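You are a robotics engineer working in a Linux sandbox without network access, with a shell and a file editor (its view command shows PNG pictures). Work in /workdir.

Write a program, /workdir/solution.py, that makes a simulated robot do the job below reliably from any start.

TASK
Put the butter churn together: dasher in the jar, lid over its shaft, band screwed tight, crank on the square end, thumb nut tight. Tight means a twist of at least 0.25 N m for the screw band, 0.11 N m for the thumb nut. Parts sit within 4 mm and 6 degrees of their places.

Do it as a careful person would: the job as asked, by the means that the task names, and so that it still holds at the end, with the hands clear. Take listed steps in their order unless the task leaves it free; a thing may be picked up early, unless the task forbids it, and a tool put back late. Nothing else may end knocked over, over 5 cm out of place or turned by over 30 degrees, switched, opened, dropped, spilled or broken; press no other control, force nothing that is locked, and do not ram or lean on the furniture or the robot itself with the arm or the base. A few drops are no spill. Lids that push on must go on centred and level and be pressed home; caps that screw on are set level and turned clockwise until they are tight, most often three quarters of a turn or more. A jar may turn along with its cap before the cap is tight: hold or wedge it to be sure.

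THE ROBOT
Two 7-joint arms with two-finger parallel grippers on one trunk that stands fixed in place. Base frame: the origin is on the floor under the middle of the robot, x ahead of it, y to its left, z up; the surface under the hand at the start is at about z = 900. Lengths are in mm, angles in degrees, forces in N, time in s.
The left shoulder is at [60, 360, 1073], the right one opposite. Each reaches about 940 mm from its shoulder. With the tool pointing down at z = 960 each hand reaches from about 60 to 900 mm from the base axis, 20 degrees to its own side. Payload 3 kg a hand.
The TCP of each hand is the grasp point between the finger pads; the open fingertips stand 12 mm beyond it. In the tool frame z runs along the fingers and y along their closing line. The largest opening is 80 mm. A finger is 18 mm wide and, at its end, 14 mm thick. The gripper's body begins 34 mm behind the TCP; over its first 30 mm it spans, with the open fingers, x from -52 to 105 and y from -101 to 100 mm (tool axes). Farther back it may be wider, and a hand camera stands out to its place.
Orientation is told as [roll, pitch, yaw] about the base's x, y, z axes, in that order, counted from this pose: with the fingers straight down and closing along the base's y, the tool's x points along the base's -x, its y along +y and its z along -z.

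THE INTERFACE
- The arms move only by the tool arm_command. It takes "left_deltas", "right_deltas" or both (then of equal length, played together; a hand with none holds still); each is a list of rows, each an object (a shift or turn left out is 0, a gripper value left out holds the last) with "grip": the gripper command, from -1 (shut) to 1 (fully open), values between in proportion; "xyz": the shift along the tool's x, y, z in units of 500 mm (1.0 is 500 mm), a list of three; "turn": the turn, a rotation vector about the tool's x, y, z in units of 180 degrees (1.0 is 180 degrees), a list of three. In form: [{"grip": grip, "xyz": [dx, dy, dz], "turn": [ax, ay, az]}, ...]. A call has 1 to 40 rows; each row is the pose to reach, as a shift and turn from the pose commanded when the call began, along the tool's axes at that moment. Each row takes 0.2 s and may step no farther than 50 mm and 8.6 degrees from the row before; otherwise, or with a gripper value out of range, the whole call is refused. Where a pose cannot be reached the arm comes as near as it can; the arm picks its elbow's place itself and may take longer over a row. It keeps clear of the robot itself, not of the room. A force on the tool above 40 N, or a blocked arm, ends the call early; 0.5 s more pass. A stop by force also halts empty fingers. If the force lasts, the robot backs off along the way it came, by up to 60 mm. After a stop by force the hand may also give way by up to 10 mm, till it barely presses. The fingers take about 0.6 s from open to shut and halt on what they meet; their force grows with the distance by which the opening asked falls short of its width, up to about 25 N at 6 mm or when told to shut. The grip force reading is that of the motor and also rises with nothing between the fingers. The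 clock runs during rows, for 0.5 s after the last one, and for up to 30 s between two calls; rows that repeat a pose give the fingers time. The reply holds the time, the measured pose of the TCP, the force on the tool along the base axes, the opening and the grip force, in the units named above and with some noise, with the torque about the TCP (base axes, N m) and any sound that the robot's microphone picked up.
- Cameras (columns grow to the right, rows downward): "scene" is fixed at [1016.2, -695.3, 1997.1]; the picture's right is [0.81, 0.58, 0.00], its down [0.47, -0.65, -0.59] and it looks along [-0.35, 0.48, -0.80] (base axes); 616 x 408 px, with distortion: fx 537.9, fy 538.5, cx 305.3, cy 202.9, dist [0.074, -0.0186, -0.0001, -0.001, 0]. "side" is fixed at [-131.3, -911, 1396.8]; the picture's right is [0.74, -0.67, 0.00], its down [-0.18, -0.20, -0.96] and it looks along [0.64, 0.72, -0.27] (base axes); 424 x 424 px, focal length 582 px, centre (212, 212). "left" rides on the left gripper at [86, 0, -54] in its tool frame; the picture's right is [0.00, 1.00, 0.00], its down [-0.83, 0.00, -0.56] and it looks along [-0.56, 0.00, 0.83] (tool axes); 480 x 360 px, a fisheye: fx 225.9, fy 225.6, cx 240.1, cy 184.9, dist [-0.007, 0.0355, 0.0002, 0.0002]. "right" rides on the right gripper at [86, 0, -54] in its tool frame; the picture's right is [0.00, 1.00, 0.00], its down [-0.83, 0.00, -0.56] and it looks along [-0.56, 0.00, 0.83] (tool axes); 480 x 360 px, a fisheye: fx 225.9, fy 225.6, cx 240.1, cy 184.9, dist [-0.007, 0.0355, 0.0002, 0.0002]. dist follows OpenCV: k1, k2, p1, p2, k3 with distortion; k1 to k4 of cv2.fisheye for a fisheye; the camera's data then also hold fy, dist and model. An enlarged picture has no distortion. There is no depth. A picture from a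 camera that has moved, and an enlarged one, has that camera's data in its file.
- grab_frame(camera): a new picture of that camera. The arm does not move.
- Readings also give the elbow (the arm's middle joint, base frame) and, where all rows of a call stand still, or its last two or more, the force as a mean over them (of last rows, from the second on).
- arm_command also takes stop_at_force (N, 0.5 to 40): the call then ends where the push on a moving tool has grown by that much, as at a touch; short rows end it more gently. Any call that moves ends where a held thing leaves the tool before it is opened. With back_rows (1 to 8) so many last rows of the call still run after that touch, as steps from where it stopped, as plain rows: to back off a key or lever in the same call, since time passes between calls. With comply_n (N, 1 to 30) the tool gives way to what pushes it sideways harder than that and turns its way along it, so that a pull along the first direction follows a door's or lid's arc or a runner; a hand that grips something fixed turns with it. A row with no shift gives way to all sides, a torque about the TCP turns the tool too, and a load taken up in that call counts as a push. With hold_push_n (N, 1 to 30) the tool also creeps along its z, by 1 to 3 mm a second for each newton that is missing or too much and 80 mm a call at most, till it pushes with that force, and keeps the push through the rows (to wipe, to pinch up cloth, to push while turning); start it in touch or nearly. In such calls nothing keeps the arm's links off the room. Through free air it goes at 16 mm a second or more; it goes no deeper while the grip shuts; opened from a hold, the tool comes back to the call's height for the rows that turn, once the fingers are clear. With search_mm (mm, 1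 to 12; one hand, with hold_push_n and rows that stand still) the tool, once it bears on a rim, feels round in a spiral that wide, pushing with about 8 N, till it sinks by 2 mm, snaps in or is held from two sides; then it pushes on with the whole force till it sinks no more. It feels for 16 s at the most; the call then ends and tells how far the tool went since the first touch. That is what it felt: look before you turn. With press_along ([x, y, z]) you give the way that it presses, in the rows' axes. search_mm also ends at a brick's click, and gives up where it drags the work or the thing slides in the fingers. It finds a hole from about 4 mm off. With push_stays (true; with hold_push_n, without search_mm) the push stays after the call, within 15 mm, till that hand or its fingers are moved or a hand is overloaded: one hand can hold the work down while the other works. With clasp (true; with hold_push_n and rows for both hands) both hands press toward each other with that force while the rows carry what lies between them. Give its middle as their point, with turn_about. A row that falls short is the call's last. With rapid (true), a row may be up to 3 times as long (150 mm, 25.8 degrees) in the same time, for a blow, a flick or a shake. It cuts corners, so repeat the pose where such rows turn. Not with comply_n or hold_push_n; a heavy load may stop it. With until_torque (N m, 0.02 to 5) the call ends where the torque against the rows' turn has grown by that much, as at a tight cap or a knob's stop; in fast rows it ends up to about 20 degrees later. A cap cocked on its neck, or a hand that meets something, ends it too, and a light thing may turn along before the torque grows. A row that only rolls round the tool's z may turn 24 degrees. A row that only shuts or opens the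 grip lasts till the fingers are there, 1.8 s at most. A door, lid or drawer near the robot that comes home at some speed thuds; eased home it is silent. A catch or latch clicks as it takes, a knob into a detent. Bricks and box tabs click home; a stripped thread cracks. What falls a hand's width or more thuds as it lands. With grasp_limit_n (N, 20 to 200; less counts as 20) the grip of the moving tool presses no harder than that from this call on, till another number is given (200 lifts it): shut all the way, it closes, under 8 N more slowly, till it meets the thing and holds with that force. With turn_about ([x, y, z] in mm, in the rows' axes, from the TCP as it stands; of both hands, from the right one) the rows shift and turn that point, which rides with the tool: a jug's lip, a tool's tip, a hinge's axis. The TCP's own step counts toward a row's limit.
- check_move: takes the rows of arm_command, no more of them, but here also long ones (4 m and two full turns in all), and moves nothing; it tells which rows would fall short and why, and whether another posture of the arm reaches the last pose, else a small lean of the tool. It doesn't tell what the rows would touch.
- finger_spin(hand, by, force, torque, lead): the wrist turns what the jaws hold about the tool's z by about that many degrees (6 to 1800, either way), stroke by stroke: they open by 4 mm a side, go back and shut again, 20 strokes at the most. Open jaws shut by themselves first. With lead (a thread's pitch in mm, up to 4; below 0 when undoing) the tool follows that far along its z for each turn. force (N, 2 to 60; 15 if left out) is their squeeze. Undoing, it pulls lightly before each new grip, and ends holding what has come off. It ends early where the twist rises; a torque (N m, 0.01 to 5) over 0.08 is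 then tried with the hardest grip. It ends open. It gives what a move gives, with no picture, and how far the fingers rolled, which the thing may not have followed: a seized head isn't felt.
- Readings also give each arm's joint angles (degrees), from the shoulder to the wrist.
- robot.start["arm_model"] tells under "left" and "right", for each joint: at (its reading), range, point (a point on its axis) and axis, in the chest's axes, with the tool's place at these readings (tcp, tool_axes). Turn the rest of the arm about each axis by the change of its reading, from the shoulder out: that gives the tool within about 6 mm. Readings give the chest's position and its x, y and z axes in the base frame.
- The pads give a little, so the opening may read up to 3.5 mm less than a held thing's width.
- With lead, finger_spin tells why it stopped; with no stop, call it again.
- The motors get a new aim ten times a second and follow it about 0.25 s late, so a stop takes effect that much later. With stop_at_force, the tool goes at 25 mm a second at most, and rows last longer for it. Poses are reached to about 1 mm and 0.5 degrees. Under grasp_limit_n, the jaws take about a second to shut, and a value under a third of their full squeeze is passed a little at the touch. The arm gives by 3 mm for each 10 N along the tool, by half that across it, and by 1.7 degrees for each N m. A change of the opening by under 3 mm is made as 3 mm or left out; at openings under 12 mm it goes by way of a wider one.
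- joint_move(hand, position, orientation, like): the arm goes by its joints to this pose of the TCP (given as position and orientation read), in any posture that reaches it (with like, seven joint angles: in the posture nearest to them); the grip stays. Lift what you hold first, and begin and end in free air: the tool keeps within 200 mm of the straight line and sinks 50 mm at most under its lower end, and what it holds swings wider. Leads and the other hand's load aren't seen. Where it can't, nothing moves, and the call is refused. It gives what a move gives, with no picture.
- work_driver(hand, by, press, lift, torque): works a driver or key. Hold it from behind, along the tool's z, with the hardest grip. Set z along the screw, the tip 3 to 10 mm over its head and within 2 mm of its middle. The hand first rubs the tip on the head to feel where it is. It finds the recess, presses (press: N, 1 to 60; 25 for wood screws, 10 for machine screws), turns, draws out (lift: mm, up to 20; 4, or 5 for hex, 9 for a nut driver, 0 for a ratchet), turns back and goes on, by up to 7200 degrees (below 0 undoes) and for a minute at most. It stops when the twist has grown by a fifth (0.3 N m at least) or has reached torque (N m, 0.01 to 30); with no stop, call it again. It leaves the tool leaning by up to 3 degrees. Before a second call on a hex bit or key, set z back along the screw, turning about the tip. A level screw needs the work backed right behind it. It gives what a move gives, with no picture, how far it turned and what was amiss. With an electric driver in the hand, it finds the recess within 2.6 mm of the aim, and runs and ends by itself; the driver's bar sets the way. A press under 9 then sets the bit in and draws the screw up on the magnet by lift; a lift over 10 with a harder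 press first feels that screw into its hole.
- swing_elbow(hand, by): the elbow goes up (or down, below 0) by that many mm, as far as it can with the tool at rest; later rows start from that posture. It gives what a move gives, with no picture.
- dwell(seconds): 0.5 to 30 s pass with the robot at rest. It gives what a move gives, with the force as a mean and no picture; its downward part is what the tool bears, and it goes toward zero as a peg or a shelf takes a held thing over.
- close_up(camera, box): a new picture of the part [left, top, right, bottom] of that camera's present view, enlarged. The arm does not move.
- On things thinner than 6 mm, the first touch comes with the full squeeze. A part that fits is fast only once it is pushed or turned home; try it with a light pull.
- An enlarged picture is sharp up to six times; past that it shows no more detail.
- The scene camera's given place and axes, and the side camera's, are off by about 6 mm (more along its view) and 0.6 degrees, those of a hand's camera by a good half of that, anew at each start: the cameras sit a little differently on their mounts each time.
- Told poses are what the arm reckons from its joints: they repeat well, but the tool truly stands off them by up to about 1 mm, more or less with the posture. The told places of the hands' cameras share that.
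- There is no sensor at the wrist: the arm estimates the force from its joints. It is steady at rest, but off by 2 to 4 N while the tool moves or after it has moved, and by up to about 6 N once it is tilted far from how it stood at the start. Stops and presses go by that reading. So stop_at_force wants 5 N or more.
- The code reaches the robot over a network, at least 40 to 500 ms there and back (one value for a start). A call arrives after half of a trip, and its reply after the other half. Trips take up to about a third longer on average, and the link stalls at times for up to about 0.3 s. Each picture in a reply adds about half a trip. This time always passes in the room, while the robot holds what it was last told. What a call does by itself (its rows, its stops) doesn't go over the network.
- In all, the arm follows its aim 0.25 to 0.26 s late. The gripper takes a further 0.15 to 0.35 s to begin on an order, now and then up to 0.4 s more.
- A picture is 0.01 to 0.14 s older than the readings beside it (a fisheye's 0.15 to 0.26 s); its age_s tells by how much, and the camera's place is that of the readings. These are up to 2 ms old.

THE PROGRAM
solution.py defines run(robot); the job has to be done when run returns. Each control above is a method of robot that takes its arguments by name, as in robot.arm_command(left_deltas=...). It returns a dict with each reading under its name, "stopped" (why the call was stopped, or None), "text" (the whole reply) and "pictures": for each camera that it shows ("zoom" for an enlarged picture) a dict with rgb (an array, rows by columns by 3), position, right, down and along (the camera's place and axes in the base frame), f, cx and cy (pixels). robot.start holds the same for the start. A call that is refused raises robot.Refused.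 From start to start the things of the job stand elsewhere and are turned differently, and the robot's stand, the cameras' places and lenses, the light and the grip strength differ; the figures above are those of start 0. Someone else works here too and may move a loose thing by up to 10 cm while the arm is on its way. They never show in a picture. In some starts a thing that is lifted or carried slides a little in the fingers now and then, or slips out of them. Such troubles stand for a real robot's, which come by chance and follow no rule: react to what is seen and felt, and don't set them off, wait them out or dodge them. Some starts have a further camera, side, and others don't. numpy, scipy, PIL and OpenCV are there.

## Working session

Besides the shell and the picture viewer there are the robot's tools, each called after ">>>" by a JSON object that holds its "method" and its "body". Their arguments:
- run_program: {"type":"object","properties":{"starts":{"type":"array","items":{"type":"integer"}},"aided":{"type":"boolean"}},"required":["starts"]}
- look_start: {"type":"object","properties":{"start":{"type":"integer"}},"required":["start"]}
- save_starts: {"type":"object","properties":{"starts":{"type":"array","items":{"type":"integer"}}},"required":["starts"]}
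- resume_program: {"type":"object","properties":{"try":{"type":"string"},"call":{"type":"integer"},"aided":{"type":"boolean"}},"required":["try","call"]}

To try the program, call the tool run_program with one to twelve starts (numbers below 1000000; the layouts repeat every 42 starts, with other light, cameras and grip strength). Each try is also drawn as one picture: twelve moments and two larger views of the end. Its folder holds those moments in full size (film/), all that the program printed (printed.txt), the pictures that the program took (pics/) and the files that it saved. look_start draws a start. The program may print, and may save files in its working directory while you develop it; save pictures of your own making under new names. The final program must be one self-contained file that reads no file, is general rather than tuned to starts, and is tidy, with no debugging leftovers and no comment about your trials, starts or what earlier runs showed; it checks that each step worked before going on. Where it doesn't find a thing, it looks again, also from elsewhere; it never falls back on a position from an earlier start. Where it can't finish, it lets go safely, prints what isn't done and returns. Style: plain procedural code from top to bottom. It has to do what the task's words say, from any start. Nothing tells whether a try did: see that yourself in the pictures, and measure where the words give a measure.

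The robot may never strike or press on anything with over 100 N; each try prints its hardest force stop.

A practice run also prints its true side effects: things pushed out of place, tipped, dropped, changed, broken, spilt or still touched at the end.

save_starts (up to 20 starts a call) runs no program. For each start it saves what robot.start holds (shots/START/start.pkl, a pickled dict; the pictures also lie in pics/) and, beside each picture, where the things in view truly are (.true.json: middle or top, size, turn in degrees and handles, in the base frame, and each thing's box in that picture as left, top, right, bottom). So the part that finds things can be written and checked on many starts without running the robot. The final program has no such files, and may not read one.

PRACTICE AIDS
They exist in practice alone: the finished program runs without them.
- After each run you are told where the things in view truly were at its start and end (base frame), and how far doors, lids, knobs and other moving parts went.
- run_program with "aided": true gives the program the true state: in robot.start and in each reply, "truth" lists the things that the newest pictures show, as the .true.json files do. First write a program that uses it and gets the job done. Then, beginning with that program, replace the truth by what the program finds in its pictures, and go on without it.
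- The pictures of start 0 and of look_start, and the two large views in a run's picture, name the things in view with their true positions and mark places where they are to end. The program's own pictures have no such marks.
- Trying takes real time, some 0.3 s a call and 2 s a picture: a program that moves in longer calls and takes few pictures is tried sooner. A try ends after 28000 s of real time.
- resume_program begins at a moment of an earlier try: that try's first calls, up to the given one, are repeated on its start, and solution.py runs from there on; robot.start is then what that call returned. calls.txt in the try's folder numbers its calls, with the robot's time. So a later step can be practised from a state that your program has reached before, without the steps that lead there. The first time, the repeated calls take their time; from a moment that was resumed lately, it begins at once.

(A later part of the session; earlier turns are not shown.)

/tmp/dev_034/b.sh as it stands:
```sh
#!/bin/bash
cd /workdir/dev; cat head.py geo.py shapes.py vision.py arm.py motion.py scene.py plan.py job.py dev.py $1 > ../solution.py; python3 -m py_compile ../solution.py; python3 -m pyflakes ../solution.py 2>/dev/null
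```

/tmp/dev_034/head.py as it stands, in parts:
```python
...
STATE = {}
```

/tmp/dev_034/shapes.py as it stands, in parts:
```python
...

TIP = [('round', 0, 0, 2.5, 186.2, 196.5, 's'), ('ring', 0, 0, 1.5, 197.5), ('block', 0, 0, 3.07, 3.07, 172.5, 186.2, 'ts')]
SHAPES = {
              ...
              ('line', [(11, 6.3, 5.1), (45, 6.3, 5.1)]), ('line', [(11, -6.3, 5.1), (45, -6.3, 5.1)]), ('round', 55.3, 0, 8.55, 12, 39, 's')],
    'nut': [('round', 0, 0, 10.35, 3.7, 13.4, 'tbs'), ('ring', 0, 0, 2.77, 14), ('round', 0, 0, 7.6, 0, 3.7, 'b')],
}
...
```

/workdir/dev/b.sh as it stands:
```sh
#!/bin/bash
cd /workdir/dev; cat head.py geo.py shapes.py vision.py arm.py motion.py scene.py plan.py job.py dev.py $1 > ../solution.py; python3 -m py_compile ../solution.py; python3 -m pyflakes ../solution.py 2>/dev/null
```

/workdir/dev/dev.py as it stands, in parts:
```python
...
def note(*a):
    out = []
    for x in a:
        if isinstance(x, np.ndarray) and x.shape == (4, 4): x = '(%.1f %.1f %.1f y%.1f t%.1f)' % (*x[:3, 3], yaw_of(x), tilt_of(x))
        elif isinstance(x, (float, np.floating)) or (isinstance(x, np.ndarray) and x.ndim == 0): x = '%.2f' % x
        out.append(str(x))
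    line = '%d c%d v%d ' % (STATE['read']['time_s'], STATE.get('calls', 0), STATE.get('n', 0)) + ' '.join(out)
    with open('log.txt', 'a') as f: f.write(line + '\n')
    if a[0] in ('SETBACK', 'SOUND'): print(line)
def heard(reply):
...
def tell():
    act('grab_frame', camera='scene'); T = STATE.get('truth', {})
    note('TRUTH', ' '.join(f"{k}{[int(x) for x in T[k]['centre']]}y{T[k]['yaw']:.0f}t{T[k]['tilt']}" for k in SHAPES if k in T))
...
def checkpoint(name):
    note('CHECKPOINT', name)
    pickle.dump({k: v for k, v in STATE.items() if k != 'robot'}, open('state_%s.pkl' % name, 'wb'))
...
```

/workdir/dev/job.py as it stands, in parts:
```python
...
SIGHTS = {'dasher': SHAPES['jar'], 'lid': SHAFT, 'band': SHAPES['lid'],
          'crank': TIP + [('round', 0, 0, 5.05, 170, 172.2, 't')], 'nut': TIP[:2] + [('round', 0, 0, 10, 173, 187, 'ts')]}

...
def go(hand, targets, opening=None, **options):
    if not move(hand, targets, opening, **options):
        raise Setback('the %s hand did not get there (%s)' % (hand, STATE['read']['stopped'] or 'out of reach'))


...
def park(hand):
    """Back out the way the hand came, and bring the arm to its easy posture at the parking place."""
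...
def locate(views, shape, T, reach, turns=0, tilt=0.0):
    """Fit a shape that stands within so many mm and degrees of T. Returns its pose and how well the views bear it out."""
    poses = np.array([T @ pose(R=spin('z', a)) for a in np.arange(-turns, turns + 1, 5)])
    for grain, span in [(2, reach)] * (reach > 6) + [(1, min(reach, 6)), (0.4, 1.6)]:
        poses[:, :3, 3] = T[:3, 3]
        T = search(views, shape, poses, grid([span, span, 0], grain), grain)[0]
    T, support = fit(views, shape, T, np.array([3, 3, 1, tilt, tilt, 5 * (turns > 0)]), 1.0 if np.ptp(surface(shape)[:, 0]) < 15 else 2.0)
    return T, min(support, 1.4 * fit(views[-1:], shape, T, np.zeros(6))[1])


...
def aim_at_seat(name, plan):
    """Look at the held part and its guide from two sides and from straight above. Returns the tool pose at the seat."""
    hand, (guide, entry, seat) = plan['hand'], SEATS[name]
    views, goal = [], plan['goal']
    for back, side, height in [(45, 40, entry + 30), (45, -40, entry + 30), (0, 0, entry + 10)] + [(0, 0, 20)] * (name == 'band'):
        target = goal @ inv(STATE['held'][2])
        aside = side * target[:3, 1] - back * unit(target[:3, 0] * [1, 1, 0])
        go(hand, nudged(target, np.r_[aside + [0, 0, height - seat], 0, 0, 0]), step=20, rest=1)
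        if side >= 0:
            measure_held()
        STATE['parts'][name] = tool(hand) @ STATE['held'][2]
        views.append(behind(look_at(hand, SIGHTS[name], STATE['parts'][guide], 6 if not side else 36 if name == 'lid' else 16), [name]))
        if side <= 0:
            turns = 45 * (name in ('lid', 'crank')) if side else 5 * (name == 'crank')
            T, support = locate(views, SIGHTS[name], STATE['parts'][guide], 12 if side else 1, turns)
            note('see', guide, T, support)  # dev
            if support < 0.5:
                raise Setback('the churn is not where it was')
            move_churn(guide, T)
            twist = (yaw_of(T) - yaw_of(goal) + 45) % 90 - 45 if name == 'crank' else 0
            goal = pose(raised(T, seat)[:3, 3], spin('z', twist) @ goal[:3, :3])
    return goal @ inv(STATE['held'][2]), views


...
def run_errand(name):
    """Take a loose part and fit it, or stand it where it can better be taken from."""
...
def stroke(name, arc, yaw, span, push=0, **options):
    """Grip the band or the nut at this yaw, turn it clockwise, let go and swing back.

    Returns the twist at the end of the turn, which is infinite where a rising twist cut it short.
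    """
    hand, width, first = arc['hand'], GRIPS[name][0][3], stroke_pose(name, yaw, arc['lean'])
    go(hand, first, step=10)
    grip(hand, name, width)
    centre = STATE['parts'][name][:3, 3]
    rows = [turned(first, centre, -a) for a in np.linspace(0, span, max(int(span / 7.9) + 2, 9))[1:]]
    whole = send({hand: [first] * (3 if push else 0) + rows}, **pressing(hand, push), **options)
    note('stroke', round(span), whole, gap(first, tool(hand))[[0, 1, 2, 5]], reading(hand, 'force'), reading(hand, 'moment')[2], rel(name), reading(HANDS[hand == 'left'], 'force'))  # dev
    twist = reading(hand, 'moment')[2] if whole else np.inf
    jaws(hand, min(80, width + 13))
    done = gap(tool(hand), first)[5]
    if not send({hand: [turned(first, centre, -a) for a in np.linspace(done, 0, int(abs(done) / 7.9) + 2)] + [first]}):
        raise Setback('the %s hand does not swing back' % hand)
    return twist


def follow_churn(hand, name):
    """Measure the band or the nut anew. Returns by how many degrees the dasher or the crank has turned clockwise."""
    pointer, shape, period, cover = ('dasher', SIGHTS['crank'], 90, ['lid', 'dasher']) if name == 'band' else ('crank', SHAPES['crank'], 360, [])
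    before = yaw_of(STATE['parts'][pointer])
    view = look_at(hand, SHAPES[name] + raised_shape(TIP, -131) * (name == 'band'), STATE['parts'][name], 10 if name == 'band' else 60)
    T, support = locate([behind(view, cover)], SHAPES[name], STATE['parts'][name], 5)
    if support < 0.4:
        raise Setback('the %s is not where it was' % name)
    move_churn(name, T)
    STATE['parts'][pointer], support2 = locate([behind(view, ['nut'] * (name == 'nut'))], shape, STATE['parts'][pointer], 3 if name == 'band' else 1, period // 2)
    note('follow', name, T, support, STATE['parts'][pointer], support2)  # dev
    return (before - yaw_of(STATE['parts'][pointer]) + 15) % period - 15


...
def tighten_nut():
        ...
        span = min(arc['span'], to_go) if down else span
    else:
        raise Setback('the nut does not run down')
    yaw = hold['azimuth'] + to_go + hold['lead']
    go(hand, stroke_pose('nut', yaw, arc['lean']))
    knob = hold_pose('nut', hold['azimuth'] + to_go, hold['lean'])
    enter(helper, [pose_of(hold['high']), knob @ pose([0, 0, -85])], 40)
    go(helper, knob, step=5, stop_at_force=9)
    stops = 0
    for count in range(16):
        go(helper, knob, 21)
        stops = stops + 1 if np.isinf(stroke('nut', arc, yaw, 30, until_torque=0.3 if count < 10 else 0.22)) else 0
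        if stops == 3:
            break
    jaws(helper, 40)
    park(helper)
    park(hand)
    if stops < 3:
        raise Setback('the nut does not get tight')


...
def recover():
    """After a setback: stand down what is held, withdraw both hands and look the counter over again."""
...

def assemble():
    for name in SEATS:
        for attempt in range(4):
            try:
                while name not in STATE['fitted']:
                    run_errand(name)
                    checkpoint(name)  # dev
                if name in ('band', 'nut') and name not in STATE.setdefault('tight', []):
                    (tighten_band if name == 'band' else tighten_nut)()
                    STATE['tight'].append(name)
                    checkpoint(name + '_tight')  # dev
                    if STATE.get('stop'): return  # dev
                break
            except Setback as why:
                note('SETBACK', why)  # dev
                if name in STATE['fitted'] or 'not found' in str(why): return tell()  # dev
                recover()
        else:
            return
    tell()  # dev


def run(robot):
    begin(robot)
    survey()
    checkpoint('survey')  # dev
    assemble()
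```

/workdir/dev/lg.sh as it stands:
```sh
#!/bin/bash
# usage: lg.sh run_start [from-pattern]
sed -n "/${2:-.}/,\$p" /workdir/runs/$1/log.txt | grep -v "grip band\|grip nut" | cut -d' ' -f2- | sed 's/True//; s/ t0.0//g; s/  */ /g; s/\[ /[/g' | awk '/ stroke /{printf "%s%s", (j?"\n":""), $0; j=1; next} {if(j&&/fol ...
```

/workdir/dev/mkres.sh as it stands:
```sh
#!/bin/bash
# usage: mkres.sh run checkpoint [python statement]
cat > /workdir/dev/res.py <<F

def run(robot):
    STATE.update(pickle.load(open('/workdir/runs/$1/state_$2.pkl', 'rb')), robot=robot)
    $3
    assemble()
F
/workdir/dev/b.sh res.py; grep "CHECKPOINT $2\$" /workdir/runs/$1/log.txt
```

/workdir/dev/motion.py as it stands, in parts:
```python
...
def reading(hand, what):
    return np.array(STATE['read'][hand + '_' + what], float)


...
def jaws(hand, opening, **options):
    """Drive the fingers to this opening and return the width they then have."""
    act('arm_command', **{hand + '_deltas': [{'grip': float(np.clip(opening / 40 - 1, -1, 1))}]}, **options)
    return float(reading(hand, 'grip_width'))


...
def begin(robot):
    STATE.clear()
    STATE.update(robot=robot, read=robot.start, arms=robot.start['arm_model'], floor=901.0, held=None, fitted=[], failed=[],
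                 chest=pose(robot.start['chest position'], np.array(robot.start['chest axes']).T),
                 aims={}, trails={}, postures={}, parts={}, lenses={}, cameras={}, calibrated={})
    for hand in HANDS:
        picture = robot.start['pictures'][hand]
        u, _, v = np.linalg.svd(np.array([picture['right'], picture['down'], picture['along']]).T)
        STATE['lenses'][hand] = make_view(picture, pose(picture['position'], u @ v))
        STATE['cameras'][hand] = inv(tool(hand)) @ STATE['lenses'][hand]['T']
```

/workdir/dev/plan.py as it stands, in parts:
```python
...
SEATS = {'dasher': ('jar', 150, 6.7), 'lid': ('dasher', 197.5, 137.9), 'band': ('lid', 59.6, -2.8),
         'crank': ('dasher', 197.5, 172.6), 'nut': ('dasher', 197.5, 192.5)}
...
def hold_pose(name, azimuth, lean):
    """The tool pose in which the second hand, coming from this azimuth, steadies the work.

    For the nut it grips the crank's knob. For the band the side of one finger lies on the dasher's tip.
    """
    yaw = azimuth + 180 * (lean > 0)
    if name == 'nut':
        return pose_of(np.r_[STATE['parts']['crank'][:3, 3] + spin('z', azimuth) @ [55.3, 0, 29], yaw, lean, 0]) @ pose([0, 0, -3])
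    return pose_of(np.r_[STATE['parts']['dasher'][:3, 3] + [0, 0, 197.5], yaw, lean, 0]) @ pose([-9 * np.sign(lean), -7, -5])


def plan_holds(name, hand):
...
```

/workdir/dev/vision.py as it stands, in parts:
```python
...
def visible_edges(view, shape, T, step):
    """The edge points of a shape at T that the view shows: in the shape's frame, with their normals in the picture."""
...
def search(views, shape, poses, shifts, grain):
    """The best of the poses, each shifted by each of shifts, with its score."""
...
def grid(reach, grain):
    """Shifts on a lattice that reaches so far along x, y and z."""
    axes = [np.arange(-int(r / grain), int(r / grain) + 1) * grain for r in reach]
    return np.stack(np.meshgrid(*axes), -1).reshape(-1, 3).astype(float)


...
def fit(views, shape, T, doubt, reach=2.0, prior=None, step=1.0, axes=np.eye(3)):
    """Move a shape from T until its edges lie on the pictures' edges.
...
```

View /workdir/v/a.png

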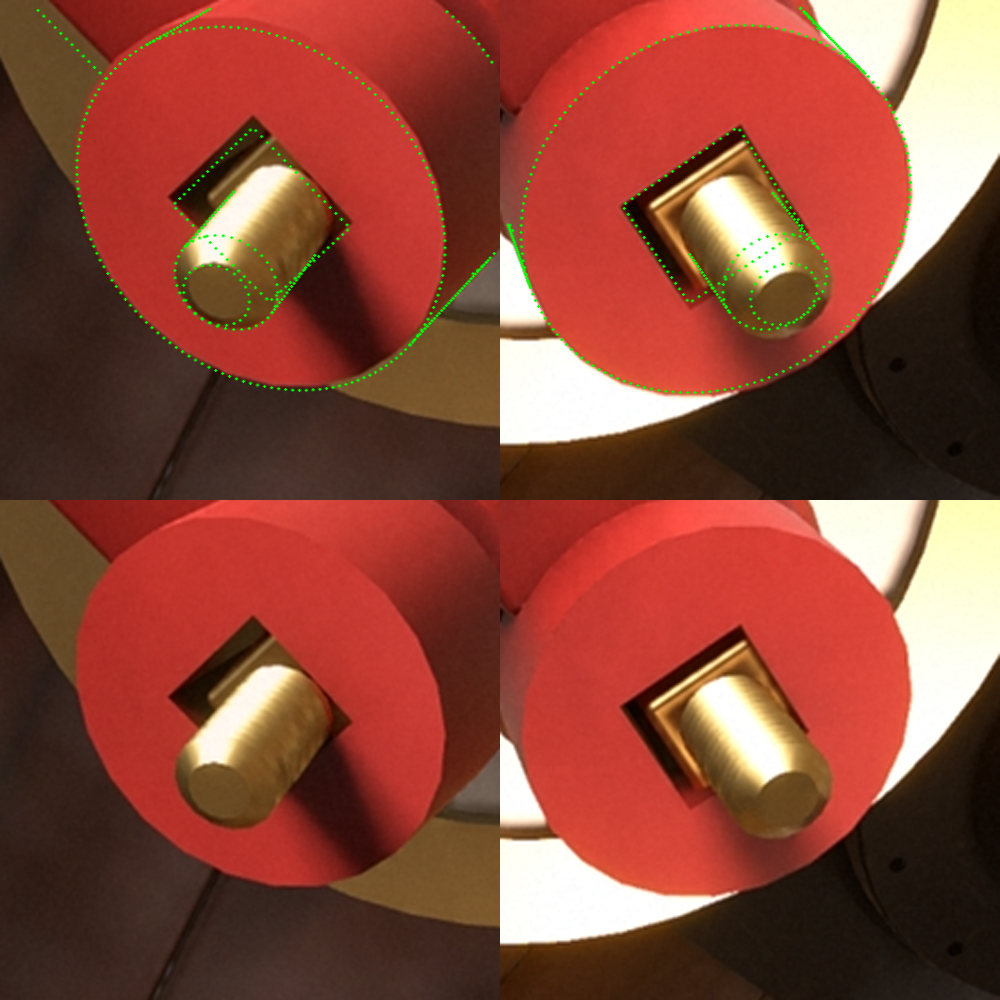

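```bash
cd /workdir/dev && python3 - <<'E'
import re
s=open('shapes.py').read()
s=s.replace("('round', 0, 0, 2.5, 186.2, 196.5, 's')","('round', 0, 0, 2.54, 186.2, 196.1, 'ts')")
s=s.replace("'nut': [('round', 0, 0, 10.35, 3.7, 13.4, 'tbs'), ('ring', 0, 0, 2.77, 14), ('round', 0, 0, 7.6, 0, 3.7, 'b')],","'nut': [('round', 0, 0, 10.6, 3.9, 13.1, 'tbs'), ('ring', 0, 0, 2.83, 14), ('round', 0, 0, 7.63, 0, 3.8, 'b')],")
open('shapes.py','w').write(s)
s=open('job.py').read()
s=s.replace("""    return T, min(support, 1.4 * fit(views[-1:], shape, T, np.zeros(6))[1])
""","""    if len(visible_edges(views[-1], shape, T, 1)[0]) > 40:
        support = min(support, 1.4 * fit(views[-1:], shape, T, np.zeros(6))[1])
    return T, support
""")
s=s.replace("""'nut': TIP[:2] + [('round', 0, 0, 10, 173, 187, 'ts')]}""","""'nut': TIP[:2] + [('round', 0, 0, 10, 180, 187, 't')]}""")
s=s.replace("""            note('see', guide, T, support)  # dev
            if support < 0.5:""","""            if name == 'nut':
                T = search(views, TIP[:2], T, grid([1.3, 1.3, 0.7], 0.3), 0.3)[0]
                T, support = fit(views, TIP[:2], T, np.array([1, 1, 0.5, 0, 0, 0]), 0.5, step=0.4)
            note('see', guide, T, support)  # dev
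            if support < 0.5:""")
s=s.replace("""    twist = reading(hand, 'moment')[2] if whole else np.inf
    jaws(hand, min(80, width + 13))
""","""    twist = reading(hand, 'moment')[2] if whole else np.inf
    jaws(hand, min(80, width + 13))
    note('open', reading(hand, 'moment')[2], twist - reading(hand, 'moment')[2])  # dev
""")
old=s[s.index("    stops = 0\n    for count in range(16):"):s.index("    jaws(helper, 40)\n    park(helper)")]
s=s.replace(old,"""    stops = 3
    for count in range(12):
        go(helper, knob, 21)
        stroke('nut', arc, yaw, 30)
""")
open('job.py','w').write(s)
E
sed -i 's/grep -v "grip band\\|grip nut"/grep -v "grip band\\|grip nut"/' lg.sh
./mkres.sh 041_start0 crank
```

```text
483 c258 v98 CHECKPOINT crank
```

>>> {"method": "resume_program", "body": {"try": "041_start0", "call": 258, "aided": true}}

```text
start 0: the program ran to its end; ended at 878 s after 161 calls; force stops 0; side effects: none; picture: runs/042_start0/film.png
truly, at the start (base frame, mm): churn jar middle [662.0, -11.0, 975.0], turned -11.0 degrees; wooden dasher middle [790.0, -9.0, 999.0], turned 105.0 degrees; churn lid middle [673.0, 147.0, 916.0], turned -155.0 degrees; crank middle [711.0, -212.0, 921.0], turned -76.0 degrees; screw band middle [714.0, -316.0, 908.0], turned 101.0 degrees; thumb nut middle [770.0, -102.0, 907.0], turned -138.0 degrees; mesh strainer middle [920.0, -341.0, 1018.0], turned -38.0 degrees; mixing bowl middle [961.0, -374.0, 974.0], turned -90.0 degrees; salt shaker middle [916.0, -494.0, 935.0], turned -90.0 degrees
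truly, at the end (base frame, mm): churn jar middle [678.0, -12.0, 975.0], turned -67.0 degrees; wooden dasher middle [679.0, -11.0, 1006.0], turned -157.0 degrees; churn lid middle [678.0, -11.0, 1061.0], turned 156.0 degrees; crank middle [708.0, -207.0, 921.0], turned -73.0 degrees; screw band middle [678.0, -12.0, 1046.0], turned -23.0 degrees; thumb nut middle [679.0, -11.0, 1101.0], turned 15.0 degrees; measuring cup middle [970.0, 140.0, 926.0], turned -15.0 degrees; spoon middle [960.0, 20.0, 909.0], turned 10.0 degrees; top drawer middle [845.0, 75.0, 778.0], slid to 0.0 (shut 0.0, open 465.0); mesh strainer middle [919.0, -344.0, 1018.0], turned -36.0 degrees
truly, parts that move: top drawer slides from 0 (shut) to 465 (open) mm: 0 at the start, 0 to 0 on the way, 0 at the end; second drawer slides from 0 (shut) to 465 (open) mm: 0 at the start, 0 to 0 on the way, 0 at the end; slow cooker dial turns from 0 (shut) to 180 (open) degrees: 0 at the start, 0 to 0 on the way, 0 at the end; left pantry cupboard door turns from 0 (shut) to 108 (open) degrees: 0 at the start, 0 to 0 on the way, 0 at the end
876 c418 v132 SETBACK the nut does not run down
```

```bash
cd /workdir/dev && ./lg.sh 042_start0 . 200 | head -50; head -5 ../runs/042_start0/calls.txt; grep -n -i "thud\|left the tool" ../runs/042_start0/calls.txt | head
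```

```text
c258 v98 PLAN nut right 5 [770. -103. 916. 120. -0.] [665. -14. 1115. 124. -0.] [26. 21.]
c260 v99 see nut (769.6 -101.9 901.1 y-0.0) 0.75
c262 v100 see nut (769.7 -101.6 900.0 y-0.0) 0.67
c264 v101 see nut (770.2 -102.0 900.8 y-0.0) 0.76
c268 v102 held nut [0. -0. -0. 0. -0.2 0. ] [1. -0. -0.4 0.1 -2. 0. ] [0.35 0.36]
c271 v104 see dasher (665.7 -14.5 907.5 y-16.1) 0.80
c273 v105 held nut [-0.1 0. -0.2 0. 0.2 0. ] [-0.2 0. -0.2 -0. 0.4 0. ] [0.41 0.41]
c274 v106 see dasher (665.8 -14.5 907.6 y-16.1) 0.77
c275 v106 lower -0.60 [0.4 -0.9 -0.1] 18.90
c280 v108 seated nut (665.7 -14.0 1099.3 y3.8 t0.1) 0.62 over -0.8
c281 v108 CHECKPOINT nut
c281 v108 PLAN turn nut right 0 130.00 160 110 75 15
c284 v109 follow nut (665.9 -13.7 1099.3 y3.8) 0.77 (668.6 -16.7 1081.7 y-41.6) 0.49
c286 v110 follow nut (665.7 -14.0 1099.5 y3.8) 0.74 (668.8 -10.9 1081.3 y-17.8) 0.41
c289 v110 stroke 160 [0.62 -0.31 -1.44 -159.9 ] [-2.4 0.4 9. ] 0.04 rel 156 crank -73 [0.1 0.6 -0.1]
c290 v110 open 0.03 0.01
c292 v111 follow nut (666.6 -15.4 1099.5 y3.8) 0.81 (667.8 -16.8 1081.3 y84.7) 0.48
c295 v111 stroke 160 [-0.08 0.58 -1.02 -160.2 ] [-2.5 1.2 9. ] 0.18 rel 356 crank -73 [0.9 0.2 1.4]
c296 v111 open 0.17 0.01
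c298 v112 follow nut (666.8 -14.5 1099.4 y3.8) 0.77 (668.2 -16.2 1081.4 y80.1) 0.45
c301 v112 stroke 160 [-0.4 0.13 -1.53 -159.5 ] [-2. 0.5 8.9] 0.04 rel 200 crank -73 [0.1 1.9 2.3]
c302 v112 open 0.02 0.02
c304 v113 follow nut (667.0 -14.9 1099.0 y3.8) 0.76 (670.0 -10.9 1081.2 y-21.7) 0.41
c307 v113 stroke 160 [-0.92 0.74 -0.38 -160.3 ] [-0.3 1.3 10.9] 0.02 rel 39 crank -73 [-0.4 2.7 -0.3]
c308 v113 open 0.03 -0.01
c310 v114 follow nut (667.0 -14.9 1098.5 y3.8) 0.77 (668.3 -16.6 1081.2 y77.6) 0.48
c313 v114 stroke 160 [-0.06 0.86 -0.35 -160. ] [-2.8 2.2 8.7] -0.05 rel 246 crank -73 [2. 1.8 0.5]
c314 v114 open -0.01 -0.04
c316 v115 follow nut (666.7 -14.5 1098.1 y3.8) 0.76 (668.5 -16.6 1081.2 y76.0) 0.45
c319 v115 stroke 160 [0.18 0.69 -1.01 -159.9 ] [-2.8 0.3 8.2] 0.00 rel 85 crank -73 [-0.1 1.3 1.6]
c320 v115 open -0.01 0.01
c322 v116 follow nut (667.2 -14.3 1098.0 y3.8) 0.78 (668.1 -16.4 1081.1 y80.1) 0.44
c325 v116 stroke 160 [0.08 0.19 -0.83 -160. ] [-1.7 1.9 7.8] -0.06 rel 291 crank -73 [-0.5 1. 1.8]
c326 v116 open -0.03 -0.03
c328 v117 follow nut (667.7 -14.2 1097.5 y3.8) 0.73 (670.7 -12.0 1080.8 y-19.8) 0.40
c331 v117 stroke 160 [-1.3 0.56 -0.44 -160.1 ] [-1.9 0.9 9.2] 0.15 rel 131 crank -73 [1.4 3.5 0.2]
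c332 v117 open 0.15 0.00
c334 v118 follow nut (667.3 -13.9 1097.2 y3.8) 0.78 (668.2 -17.0 1081.2 y-94.6) 0.40
c337 v118 stroke 155 [-0.48 0.67 -1.28 -155.4 ] [-0.9 1.4 9.2] 0.10 rel 341 crank -73 [0.4 0.7 -0.1]
c338 v118 open 0.09 0.01
c340 v119 follow nut (667.4 -14.6 1096.8 y3.8) 0.79 (669.4 -12.3 1081.1 y-18.2) 0.39
c343 v119 stroke 160 [-0.46 0.62 -0.59 -160.1 ] [-3.9 0.9 9. ] 0.03 rel 182 crank -73 [0.4 2.3 0.7]
c344 v119 open 0.02 0.01
c346 v120 follow nut (667.4 -14.3 1096.4 y3.8) 0.75 (668.8 -16.4 1081.1 y76.6) 0.42
c349 v120 stroke 160 [-0.92 0.92 -1.11 -159.7 ] [-2.1 1.6 8.2] 0.09 rel 22 crank -73 [-0.1 1.8 1.2]
c350 v120 open 0.09 0.00
c352 v121 follow nut (667.2 -13.8 1096.1 y3.8) 0.76 (668.5 -16.2 1081.0 y76.4) 0.45
c355 v121 stroke 160 [-0.24 0.4 -1.1 -159.9 ] [0.5 0.6 7.6] 0.10 rel 223 crank -73 [2.7 2.5 1.1]
c356 v121 open 0.10 0.00
c358 v122 follow nut (667.4 -13.9 1095.8 y3.8) 0.78 (668.6 -15.9 1081.0 y76.9) 0.48
1 2.1 s arm_command
2 2.3 s close_up
3 2.9 s grab_frame
4 3.3 s close_up
5 3.9 s grab_frame
```

View /workdir/runs/042_start0/film.png

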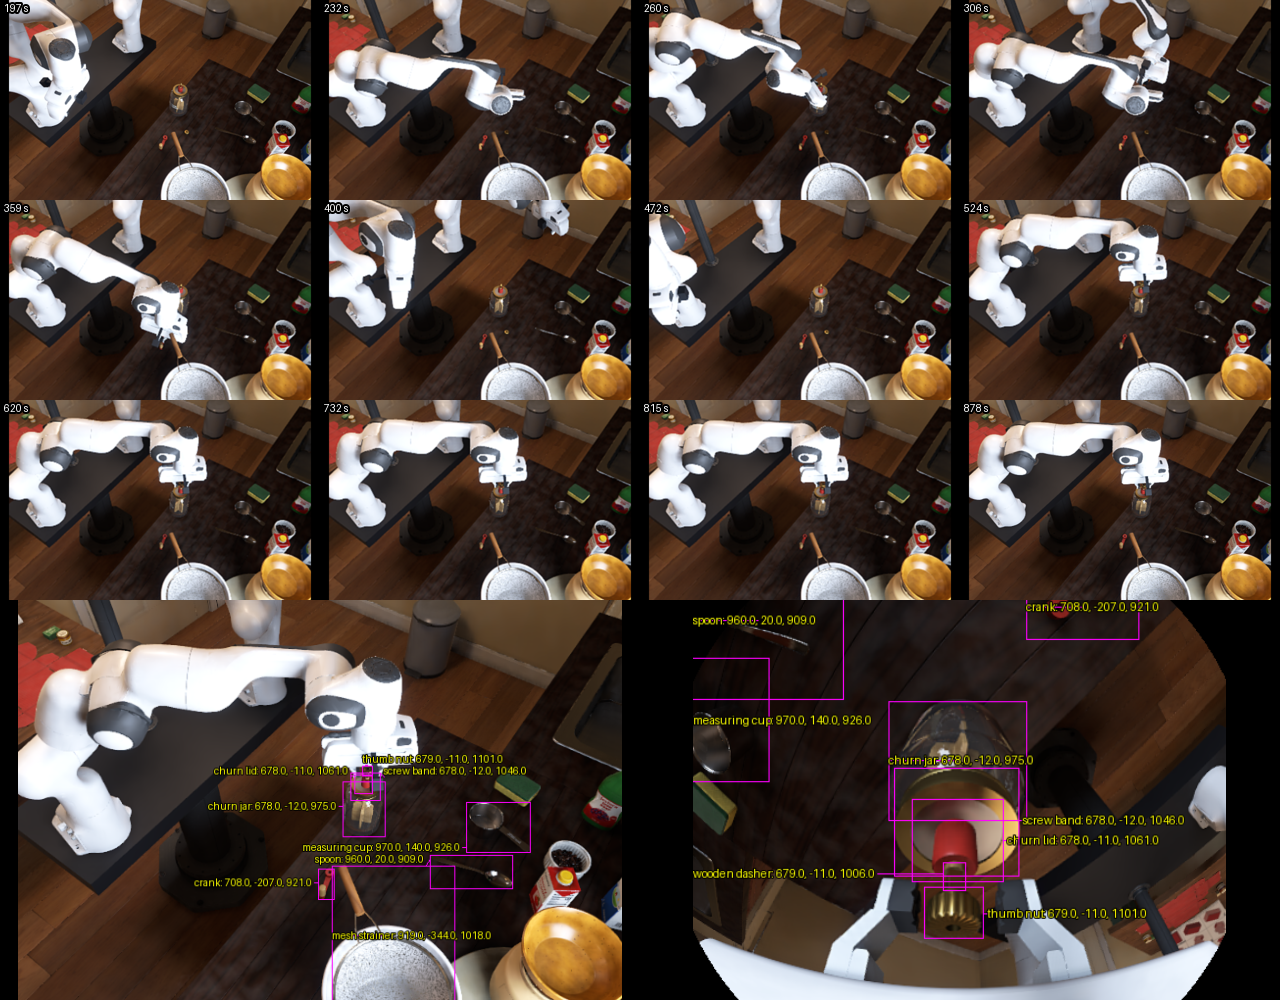

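```bash
cd /workdir/dev && python3 - <<'E'
s=open('job.py').read()
old=s[s.index("def assemble():"):s.index("def run(robot):")]
new='''def assemble():
    steps = [(name, kind) for name in SEATS for kind in ['fitted'] + ['tight'] * (name in ('band', 'nut'))]
    setbacks, unsure = 0, False
    while setbacks < 6:
        left = [(name, kind) for name, kind in steps if name not in STATE[kind]]
        if not left:
            break
        name, kind = left[0]
        try:
            if unsure:
                recover()
                unsure = False
            elif kind == 'fitted':
                run_errand(name)
                checkpoint(name)  # dev
            else:
                (tighten_band if name == 'band' else tighten_nut)()
                STATE['tight'].append(name)
                checkpoint(name + '_tight')  # dev
        except (Setback, STATE['robot'].Refused) as why:
            note('SETBACK', why)  # dev
            if 'not found' in str(why): break  # dev
            setbacks, unsure = setbacks + 1, True
    tell()  # dev


'''
s=s.replace(old,new)
s=s.replace("""    note('follow', name, T, support, STATE['parts'][pointer], support2)  # dev
""","""    note('follow', name, T, support, STATE['parts'][pointer], support2)  # dev
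""")
open('job.py','w').write(s)
s=open('motion.py').read()
s=s.replace("fitted=[], failed=[],","fitted=[], tight=[], failed=[],")
open('motion.py','w').write(s)
s=open('dev.py').read()
s=s.replace("    if a[0] in ('SETBACK', 'SOUND'): print(line)","    if a[0] in ('SETBACK', 'SOUND', 'TRUTH'): print(line)")
open('dev.py','w').write(s)
E
./b.sh
```

```text
(no output)
```

>>> {"method": "run_program", "body": {"starts": [0,1,3,4,6,7,10,11], "aided": true}}

```text
start 0: the program ran to its end; ended at 940 s after 460 calls; force stops 0; side effects: none; picture: runs/043_start0/film.png
truly, at the start (base frame, mm): churn jar middle [662.0, -11.0, 975.0], turned -11.0 degrees; wooden dasher middle [790.0, -9.0, 999.0], turned 105.0 degrees; churn lid middle [673.0, 147.0, 916.0], turned -155.0 degrees; crank middle [711.0, -212.0, 921.0], turned -76.0 degrees; screw band middle [714.0, -316.0, 908.0], turned 101.0 degrees; thumb nut middle [770.0, -102.0, 907.0], turned -138.0 degrees; mesh strainer middle [920.0, -341.0, 1018.0], turned -38.0 degrees; mixing bowl middle [961.0, -374.0, 974.0], turned -90.0 degrees; salt shaker middle [916.0, -494.0, 935.0], turned -90.0 degrees
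truly, at the end (base frame, mm): churn jar middle [670.0, -9.0, 975.0], turned -36.0 degrees; wooden dasher middle [670.0, -10.0, 1006.0], turned -151.0 degrees; churn lid middle [670.0, -9.0, 1061.0], turned 167.0 degrees; crank middle [659.0, 16.0, 1101.0], turned 115.0 degrees; screw band middle [670.0, -9.0, 1046.0], turned 20.0 degrees; thumb nut middle [670.0, -9.0, 1101.0], turned -151.0 degrees
truly, parts that move: top drawer slides from 0 (shut) to 465 (open) mm: 0 at the start, 0 to 0 on the way, 0 at the end; second drawer slides from 0 (shut) to 465 (open) mm: 0 at the start, 0 to 0 on the way, 0 at the end; left pantry cupboard door turns from 0 (shut) to 108 (open) degrees: 0 at the start, 0 to 0 on the way, 0 at the end
399 c203 v75 SETBACK the nut is not where it was
408 c208 v75 TRUTH jar[670, -13, 975]y-28t0 dasher[670, -14, 1006]y95t0 lid[670, -13, 1061]y175t0 band[670, -13, 1046]y27t0 crank[699, -12, 1098]y5t7 nut[673, -104, 907]y-131t0
939 c460 v122 TRUTH jar[670, -9, 975]y-36t0 dasher[670, -10, 1006]y-151t1 lid[670, -9, 1061]y167t0 band[670, -9, 1046]y20t0 crank[659, 16, 1101]y115t1 nut[670, -9, 1101]y-151t1

start 1: the program ran to its end; ended at 1042 s after 521 calls; force stops 0; side effects: none; picture: runs/043_start1/film.png
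truly, at the start (base frame, mm): churn jar middle [688.0, -37.0, 975.0], turned -37.0 degrees; wooden dasher middle [779.0, 82.0, 999.0], turned -76.0 degrees; churn lid middle [689.0, 125.0, 916.0], turned -8.0 degrees; crank middle [809.0, -8.0, 921.0], turned 76.0 degrees; screw band middle [757.0, -218.0, 908.0], turned 145.0 degrees; thumb nut middle [706.0, -318.0, 907.0], turned -170.0 degrees
truly, at the end (base frame, mm): churn jar middle [690.0, -36.0, 975.0], turned -66.0 degrees; wooden dasher middle [690.0, -37.0, 1006.0], turned 26.0 degrees; churn lid middle [690.0, -37.0, 1061.0], turned -47.0 degrees; crank middle [678.0, -12.0, 1101.0], turned 115.0 degrees; screw band middle [690.0, -36.0, 1046.0], turned 13.0 degrees; thumb nut middle [690.0, -37.0, 1101.0], turned -61.0 degrees
truly, parts that move: top drawer slides from 0 (shut) to 465 (open) mm: 0 at the start, 0 to 0 on the way, 0 at the end
124 c66 v33 SETBACK the left hand did not get there (stopped in row 6 (left hand): the held thing left the tool; the commanded pose is now the measured one)
131 c71 v33 TRUTH jar[688, -37, 975]y-37t0 dasher[687, -36, 1006]y-86t0 lid[699, 101, 916]y-18t0 band[757, -218, 908]y145t0 crank[809, -8, 921]y76t0 nut[706, -318, 907]y-170t0
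527 c270 v98 SETBACK the nut is not where it was
534 c275 v98 TRUTH jar[689, -39, 975]y-62t0 dasher[689, -41, 1006]y-114t1 lid[689, -40, 1061]y-43t0 band[689, -39, 1046]y17t0 crank[716, -52, 1099]y-25t7 nut[639, -282, 907]y-168t0
1041 c521 v144 TRUTH jar[690, -36, 975]y-66t0 dasher[690, -37, 1006]y26t0 lid[690, -37, 1061]y-47t0 band[690, -36, 1046]y13t0 crank[678, -12, 1101]y115t0 nut[690, -37, 1101]y-61t0

start 3: the program ran to its end; ended at 927 s after 485 calls; force stops 0; side effects: none; picture: runs/043_start3/film.png
truly, at the start (base frame, mm): churn jar middle [508.0, 197.0, 975.0], turned -30.0 degrees; wooden dasher middle [586.0, 72.0, 999.0], turned -49.0 degrees; churn lid middle [667.0, -127.0, 916.0], turned 69.0 degrees; crank middle [590.0, -37.0, 921.0], turned 38.0 degrees; screw band middle [541.0, -216.0, 908.0], turned -53.0 degrees; thumb nut middle [667.0, -13.0, 907.0], turned 59.0 degrees; measuring cup middle [820.0, 140.0, 926.0], turned -15.0 degrees; mesh strainer middle [770.0, -341.0, 1018.0], turned -38.0 degrees; sponge middle [800.0, 310.0, 916.0]
truly, at the end (base frame, mm): churn jar middle [509.0, 205.0, 975.0], turned 83.0 degrees; wooden dasher middle [510.0, 204.0, 1006.0], turned -55.0 degrees; churn lid middle [509.0, 205.0, 1061.0], turned 179.0 degrees; crank middle [527.0, 182.0, 1099.0], turned -53.0 degrees; screw band middle [509.0, 205.0, 1046.0], turned -38.0 degrees; thumb nut middle [510.0, 204.0, 1102.0], turned 115.0 degrees
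truly, parts that move: top drawer slides from 0 (shut) to 465 (open) mm: 0 at the start, 0 to 0 on the way, 0 at the end; second drawer slides from 0 (shut) to 465 (open) mm: 0 at the start, 0 to 0 on the way, 0 at the end
354 c172 v66 SETBACK the churn is not where it was
380 c185 v67 TRUTH jar[510, 205, 975]y83t0 dasher[509, 206, 1006]y69t1 lid[509, 205, 1061]y179t0 band[510, 205, 1046]y-38t0 crank[557, -81, 921]y19t0 nut[667, -13, 907]y59t0
487 c242 v95 SETBACK the nut is not where it was
497 c247 v95 TRUTH jar[510, 205, 975]y83t0 dasher[509, 205, 1006]y76t1 lid[509, 205, 1061]y179t0 band[510, 205, 1046]y-38t0 crank[517, 233, 1098]y76t7 nut[734, 44, 907]y60t0
559 c286 v114 SOUND heard: thud
559 c286 v114 SETBACK the right hand did not get there (stopped in row 7 (right hand): the held thing left the tool; the commanded pose is now the measured one)
569 c292 v114 TRUTH jar[510, 205, 975]y83t0 dasher[509, 205, 1006]y76t1 lid[509, 205, 1061]y179t0 band[510, 205, 1046]y-38t0 crank[517, 233, 1098]y76t7 nut[703, -35, 907]y72t0
927 c485 v151 TRUTH jar[509, 205, 975]y83t0 dasher[510, 204, 1006]y-55t0 lid[509, 205, 1061]y179t0 band[509, 205, 1046]y-38t0 crank[527, 182, 1099]y-53t5 nut[510, 204, 1102]y115t0

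start 4: the program ran to its end; ended at 732 s after 429 calls; force stops 0; side effects: none; picture: runs/043_start4/film.png
truly, at the start (base frame, mm): churn jar middle [733.0, -99.0, 975.0], turned 131.0 degrees; wooden dasher middle [651.0, 134.0, 999.0], turned -163.0 degrees; churn lid middle [652.0, 39.0, 916.0], turned -64.0 degrees; crank middle [793.0, 65.0, 921.0], turned 71.0 degrees; screw band middle [611.0, -108.0, 908.0], turned 90.0 degrees; thumb nut middle [658.0, -260.0, 907.0], turned 61.0 degrees; sponge middle [900.0, 260.0, 916.0]; measuring cup middle [920.0, 90.0, 926.0], turned -15.0 degrees
truly, at the end (base frame, mm): churn jar middle [737.0, -104.0, 975.0], turned 97.0 degrees; wooden dasher middle [737.0, -104.0, 1006.0], turned 142.0 degrees; churn lid middle [737.0, -104.0, 1061.0], turned -107.0 degrees; crank middle [755.0, -81.0, 1098.0], turned 52.0 degrees; screw band middle [737.0, -104.0, 1046.0], turned -44.0 degrees; thumb nut middle [947.0, -251.0, 907.0], turned 64.0 degrees
truly, parts that move: top drawer slides from 0 (shut) to 465 (open) mm: 0 at the start, 0 to 0 on the way, 0 at the end; second drawer slides from 0 (shut) to 465 (open) mm: 0 at the start, 0 to 0 on the way, 0 at the end; third drawer slides from 0 (shut) to 465 (open) mm: 0 at the start, 0 to 0 on the way, 0 at the end
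485 c252 v93 SETBACK the churn is not where it was
491 c256 v93 SOUND heard: thud, thud
494 c258 v93 TRUTH jar[737, -104, 975]y97t0 dasher[737, -104, 1006]y142t0 lid[737, -104, 1061]y-107t0 band[737, -104, 1046]y-44t0 crank[755, -81, 1098]y52t7 nut[947, -251, 907]y64t180
533 c288 v109 SETBACK there is no clear way to take the nut
542 c293 v109 TRUTH jar[737, -104, 975]y97t0 dasher[737, -104, 1006]y142t0 lid[737, -104, 1061]y-107t0 band[737, -104, 1046]y-44t0 crank[755, -81, 1098]y52t7 nut[947, -251, 907]y64t180
581 c323 v125 SETBACK there is no clear way to take the nut
590 c328 v125 TRUTH jar[737, -104, 975]y97t0 dasher[737, -104, 1006]y142t0 lid[737, -104, 1061]y-107t0 band[737, -104, 1046]y-44t0 crank[755, -81, 1098]y52t7 nut[947, -251, 907]y64t180
630 c358 v141 SETBACK there is no clear way to take the nut
639 c363 v141 TRUTH jar[737, -104, 975]y97t0 dasher[737, -104, 1006]y142t0 lid[737, -104, 1061]y-107t0 band[737, -104, 1046]y-44t0 crank[755, -81, 1098]y52t7 nut[947, -251, 907]y64t180
678 c393 v157 SETBACK there is no clear way to take the nut
687 c398 v157 TRUTH jar[737, -104, 975]y97t0 dasher[737, -104, 1006]y142t0 lid[737, -104, 1061]y-107t0 band[737, -104, 1046]y-44t0 crank[755, -81, 1098]y52t7 nut[947, -251, 907]y64t180
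727 c428 v173 SETBACK there is no clear way to take the nut
727 c429 v173 TRUTH jar[737, -104, 975]y97t0 dasher[737, -104, 1006]y142t0 lid[737, -104, 1061]y-107t0 band[737, -104, 1046]y-44t0 crank[755, -81, 1098]y52t7 nut[947, -251, 907]y64t180

start 6: the program ran to its end; ended at 962 s after 515 calls; force stops 0; side effects: none; picture: runs/043_start6/film.png
truly, at the start (base frame, mm): churn jar middle [669.0, -41.0, 975.0], turned -1.0 degrees; wooden dasher middle [644.0, 192.0, 999.0], turned -140.0 degrees; churn lid middle [577.0, 89.0, 916.0], turned 116.0 degrees; crank middle [565.0, -7.0, 921.0], turned -73.0 degrees; screw band middle [617.0, -189.0, 908.0], turned 7.0 degrees; thumb nut middle [578.0, -115.0, 907.0], turned -103.0 degrees; mesh strainer middle [820.0, -341.0, 1018.0], turned -38.0 degrees
truly, at the end (base frame, mm): churn jar middle [678.0, -43.0, 975.0], turned -39.0 degrees; wooden dasher middle [677.0, -43.0, 1006.0], turned -69.0 degrees; churn lid middle [677.0, -43.0, 1061.0], turned 75.0 degrees; crank middle [668.0, -17.0, 1101.0], turned 109.0 degrees; screw band middle [678.0, -43.0, 1046.0], turned -127.0 degrees; thumb nut middle [677.0, -43.0, 1101.0], turned -71.0 degrees
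truly, parts that move: top drawer slides from 0 (shut) to 465 (open) mm: 0 at the start, 0 to 0 on the way, 0 at the end
711 c360 v107 SETBACK the nut does not run down
720 c365 v107 TRUTH jar[678, -43, 975]y-38t0 dasher[677, -43, 1006]y68t0 lid[677, -43, 1061]y76t0 band[678, -43, 1046]y-126t0 crank[667, -68, 1101]y-115t0 nut[677, -43, 1101]y154t0
961 c515 v131 TRUTH jar[678, -43, 975]y-39t0 dasher[677, -43, 1006]y-69t0 lid[677, -43, 1061]y75t0 band[678, -43, 1046]y-127t0 crank[668, -17, 1101]y109t0 nut[677, -43, 1101]y-71t0

start 7: the program ran to its end; ended at 556 s after 310 calls; force stops 0; side effects: none; picture: runs/043_start7/film.png
truly, at the start (base frame, mm): churn jar middle [611.0, 155.0, 975.0], turned 11.0 degrees; wooden dasher middle [587.0, 48.0, 999.0], turned -39.0 degrees; churn lid middle [603.0, 294.0, 916.0], turned 31.0 degrees; crank middle [546.0, -66.0, 921.0], turned -145.0 degrees; screw band middle [561.0, -187.0, 908.0], turned -125.0 degrees; thumb nut middle [682.0, 45.0, 907.0], turned 30.0 degrees; measuring cup middle [820.0, 240.0, 926.0], turned -15.0 degrees; mesh strainer middle [770.0, -241.0, 1018.0], turned -38.0 degrees; sponge middle [800.0, 410.0, 916.0]; mixing bowl middle [811.0, -274.0, 974.0], turned -90.0 degrees; spoon middle [810.0, 120.0, 909.0], turned 10.0 degrees
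truly, at the end (base frame, mm): churn jar middle [607.0, 161.0, 975.0], turned 134.0 degrees; wooden dasher middle [606.0, 160.0, 1006.0], turned 83.0 degrees; churn lid middle [607.0, 161.0, 1061.0], turned 144.0 degrees; crank middle [604.0, 133.0, 1099.0], turned -98.0 degrees; screw band middle [607.0, 161.0, 1046.0], turned -99.0 degrees; thumb nut middle [607.0, 162.0, 1106.0], turned -59.0 degrees
truly, parts that move: slow cooker dial turns from 0 (shut) to 180 (open) degrees: 0 at the start, 0 to 0 on the way, 0 at the end; top drawer slides from 0 (shut) to 465 (open) mm: 0 at the start, 0 to 0 on the way, 0 at the end; second drawer slides from 0 (shut) to 465 (open) mm: 0 at the start, 0 to 0 on the way, 0 at the end; left pantry cupboard door turns from 0 (shut) to 108 (open) degrees: 0 at the start, 0 to 0 on the way, 0 at the end
109 c61 v32 SETBACK the lid is not where it was
117 c66 v32 TRUTH jar[611, 155, 975]y11t0 dasher[610, 156, 1006]y-45t0 lid[509, 291, 916]y30t0 band[561, -187, 908]y-125t0 crank[546, -66, 921]y-145t0 nut[682, 45, 907]y30t0
463 c243 v97 SETBACK the right hand did not get there (out of reach)
474 c249 v97 TRUTH jar[607, 161, 975]y134t0 dasher[606, 160, 1006]y83t1 lid[607, 161, 1061]y144t0 band[607, 161, 1046]y-99t0 crank[604, 133, 1099]y-98t6 nut[607, 162, 1106]y-59t1
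550 c309 v129 SETBACK the nut was not found
550 c310 v129 TRUTH jar[607, 161, 975]y134t0 dasher[606, 160, 1006]y83t1 lid[607, 161, 1061]y144t0 band[607, 161, 1046]y-99t0 crank[604, 133, 1099]y-98t6 nut[607, 162, 1106]y-59t1

start 10: the program ran to its end; ended at 800 s after 412 calls; force stops 0; side effects: none; picture: runs/043_start10/film.png
truly, at the start (base frame, mm): churn jar middle [590.0, 56.0, 975.0], turned -163.0 degrees; wooden dasher middle [693.0, 120.0, 999.0], turned -172.0 degrees; churn lid middle [649.0, 251.0, 916.0], turned 146.0 degrees; crank middle [584.0, -269.0, 921.0], turned 72.0 degrees; screw band middle [614.0, -152.0, 908.0], turned 81.0 degrees; thumb nut middle [678.0, -32.0, 907.0], turned 25.0 degrees; mesh strainer middle [820.0, -291.0, 1018.0], turned -38.0 degrees; measuring cup middle [870.0, 190.0, 926.0], turned -15.0 degrees
truly, at the end (base frame, mm): churn jar middle [593.0, 59.0, 975.0], turned 159.0 degrees; wooden dasher middle [593.0, 59.0, 1006.0], turned -10.0 degrees; churn lid middle [593.0, 59.0, 1061.0], turned 114.0 degrees; crank middle [588.0, 32.0, 1101.0], turned -102.0 degrees; screw band middle [593.0, 59.0, 1046.0], turned -48.0 degrees; thumb nut middle [593.0, 59.0, 1101.0], turned 82.0 degrees
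156 c83 v42 SETBACK the band is not where it was
165 c88 v42 TRUTH jar[590, 56, 975]y-163t0 dasher[590, 56, 1006]y-175t0 lid[590, 57, 1061]y152t0 band[552, -94, 908]y79t0 crank[584, -269, 921]y72t0 nut[678, -32, 907]y25t0
799 c412 v114 TRUTH jar[593, 59, 975]y159t0 dasher[593, 59, 1006]y-10t0 lid[593, 59, 1061]y114t0 band[593, 59, 1046]y-48t0 crank[588, 32, 1101]y-102t0 nut[593, 59, 1101]y82t0

start 11: the program ran to its end; ended at 1657 s after 755 calls; force stops 0; side effects: none; picture: runs/043_start11/film.png
truly, at the start (base frame, mm): churn jar middle [661.0, -7.0, 975.0], turned 96.0 degrees; wooden dasher middle [647.0, 239.0, 999.0], turned 8.0 degrees; churn lid middle [573.0, 105.0, 916.0], turned 31.0 degrees; crank middle [673.0, -115.0, 921.0], turned -147.0 degrees; screw band middle [659.0, -301.0, 908.0], turned -157.0 degrees; thumb nut middle [649.0, 103.0, 907.0], turned 140.0 degrees; measuring cup middle [870.0, 190.0, 926.0], turned -15.0 degrees; sponge middle [850.0, 360.0, 916.0]; mesh strainer middle [820.0, -291.0, 1018.0], turned -38.0 degrees
truly, at the end (base frame, mm): churn jar middle [673.0, -11.0, 975.0], turned -12.0 degrees; wooden dasher middle [673.0, -11.0, 1006.0], turned 116.0 degrees; churn lid middle [673.0, -11.0, 1061.0], turned -90.0 degrees; crank middle [661.0, 13.0, 1101.0], turned 114.0 degrees; screw band middle [673.0, -11.0, 1046.0], turned 7.0 degrees; thumb nut middle [673.0, -11.0, 1101.0], turned -66.0 degrees
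truly, parts that move: top drawer slides from 0 (shut) to 465 (open) mm: 0 at the start, 0 to 0 on the way, 0 at the end; second drawer slides from 0 (shut) to 465 (open) mm: 0 at the start, 0 to 0 on the way, 0 at the end; left pantry cupboard door turns from 0 (shut) to 108 (open) degrees: 0 at the start, 0 to 0 on the way, 0 at the end; slow cooker dial turns from 0 (shut) to 180 (open) degrees: 0 at the start, 0 to 0 on the way, 0 at the end; third drawer slides from 0 (shut) to 465 (open) mm: 0 at the start, 0 to 0 on the way, 0 at the end
189 c85 v42 SETBACK the right hand did not get there (stopped in row 8 (right hand): the force on the tool changed by as much as was asked; the commanded pose now lies on the row's line, as far along as the tool got)
200 c91 v42 TRUTH jar[661, -7, 975]y96t0 dasher[662, -7, 1006]y-5t0 lid[662, -7, 1061]y18t0 band[659, -301, 908]y-157t0 crank[673, -115, 921]y-147t0 nut[649, 103, 907]y140t0
494 c236 v79 SETBACK the band does not get tight
500 c241 v79 TRUTH jar[662, -11, 975]y95t0 dasher[663, -11, 1006]y-7t0 lid[662, -11, 1061]y17t0 band[662, -11, 1046]y120t0 crank[673, -115, 921]y-147t0 nut[649, 103, 907]y140t0
705 c335 v109 SETBACK the churn is not where it was
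733 c348 v110 TRUTH jar[664, -13, 975]y27t0 dasher[665, -13, 1006]y-70t1 lid[664, -12, 1061]y-51t0 band[664, -13, 1046]y46t0 crank[600, -326, 921]y-54t0 nut[649, 103, 907]y140t0
822 c391 v132 SETBACK the churn is not where it was
850 c404 v133 TRUTH jar[664, -13, 975]y27t0 dasher[665, -13, 1006]y-70t1 lid[664, -12, 1061]y-51t0 band[664, -13, 1046]y46t0 crank[601, -326, 921]y-53t0 nut[649, 103, 907]y140t0
1392 c618 v193 SETBACK the nut does not run down
1402 c623 v193 TRUTH jar[672, -14, 975]y-4t0 dasher[673, -13, 1006]y-22t0 lid[672, -13, 1061]y-82t0 band[672, -14, 1046]y16t0 crank[698, -24, 1101]y-23t0 nut[673, -13, 1101]y-97t0
1655 c755 v214 TRUTH jar[673, -11, 975]y-12t0 dasher[673, -11, 1006]y116t0 lid[673, -11, 1061]y-90t0 band[673, -11, 1046]y7t0 crank[661, 13, 1101]y114t0 nut[673, -11, 1101]y-66t0
```

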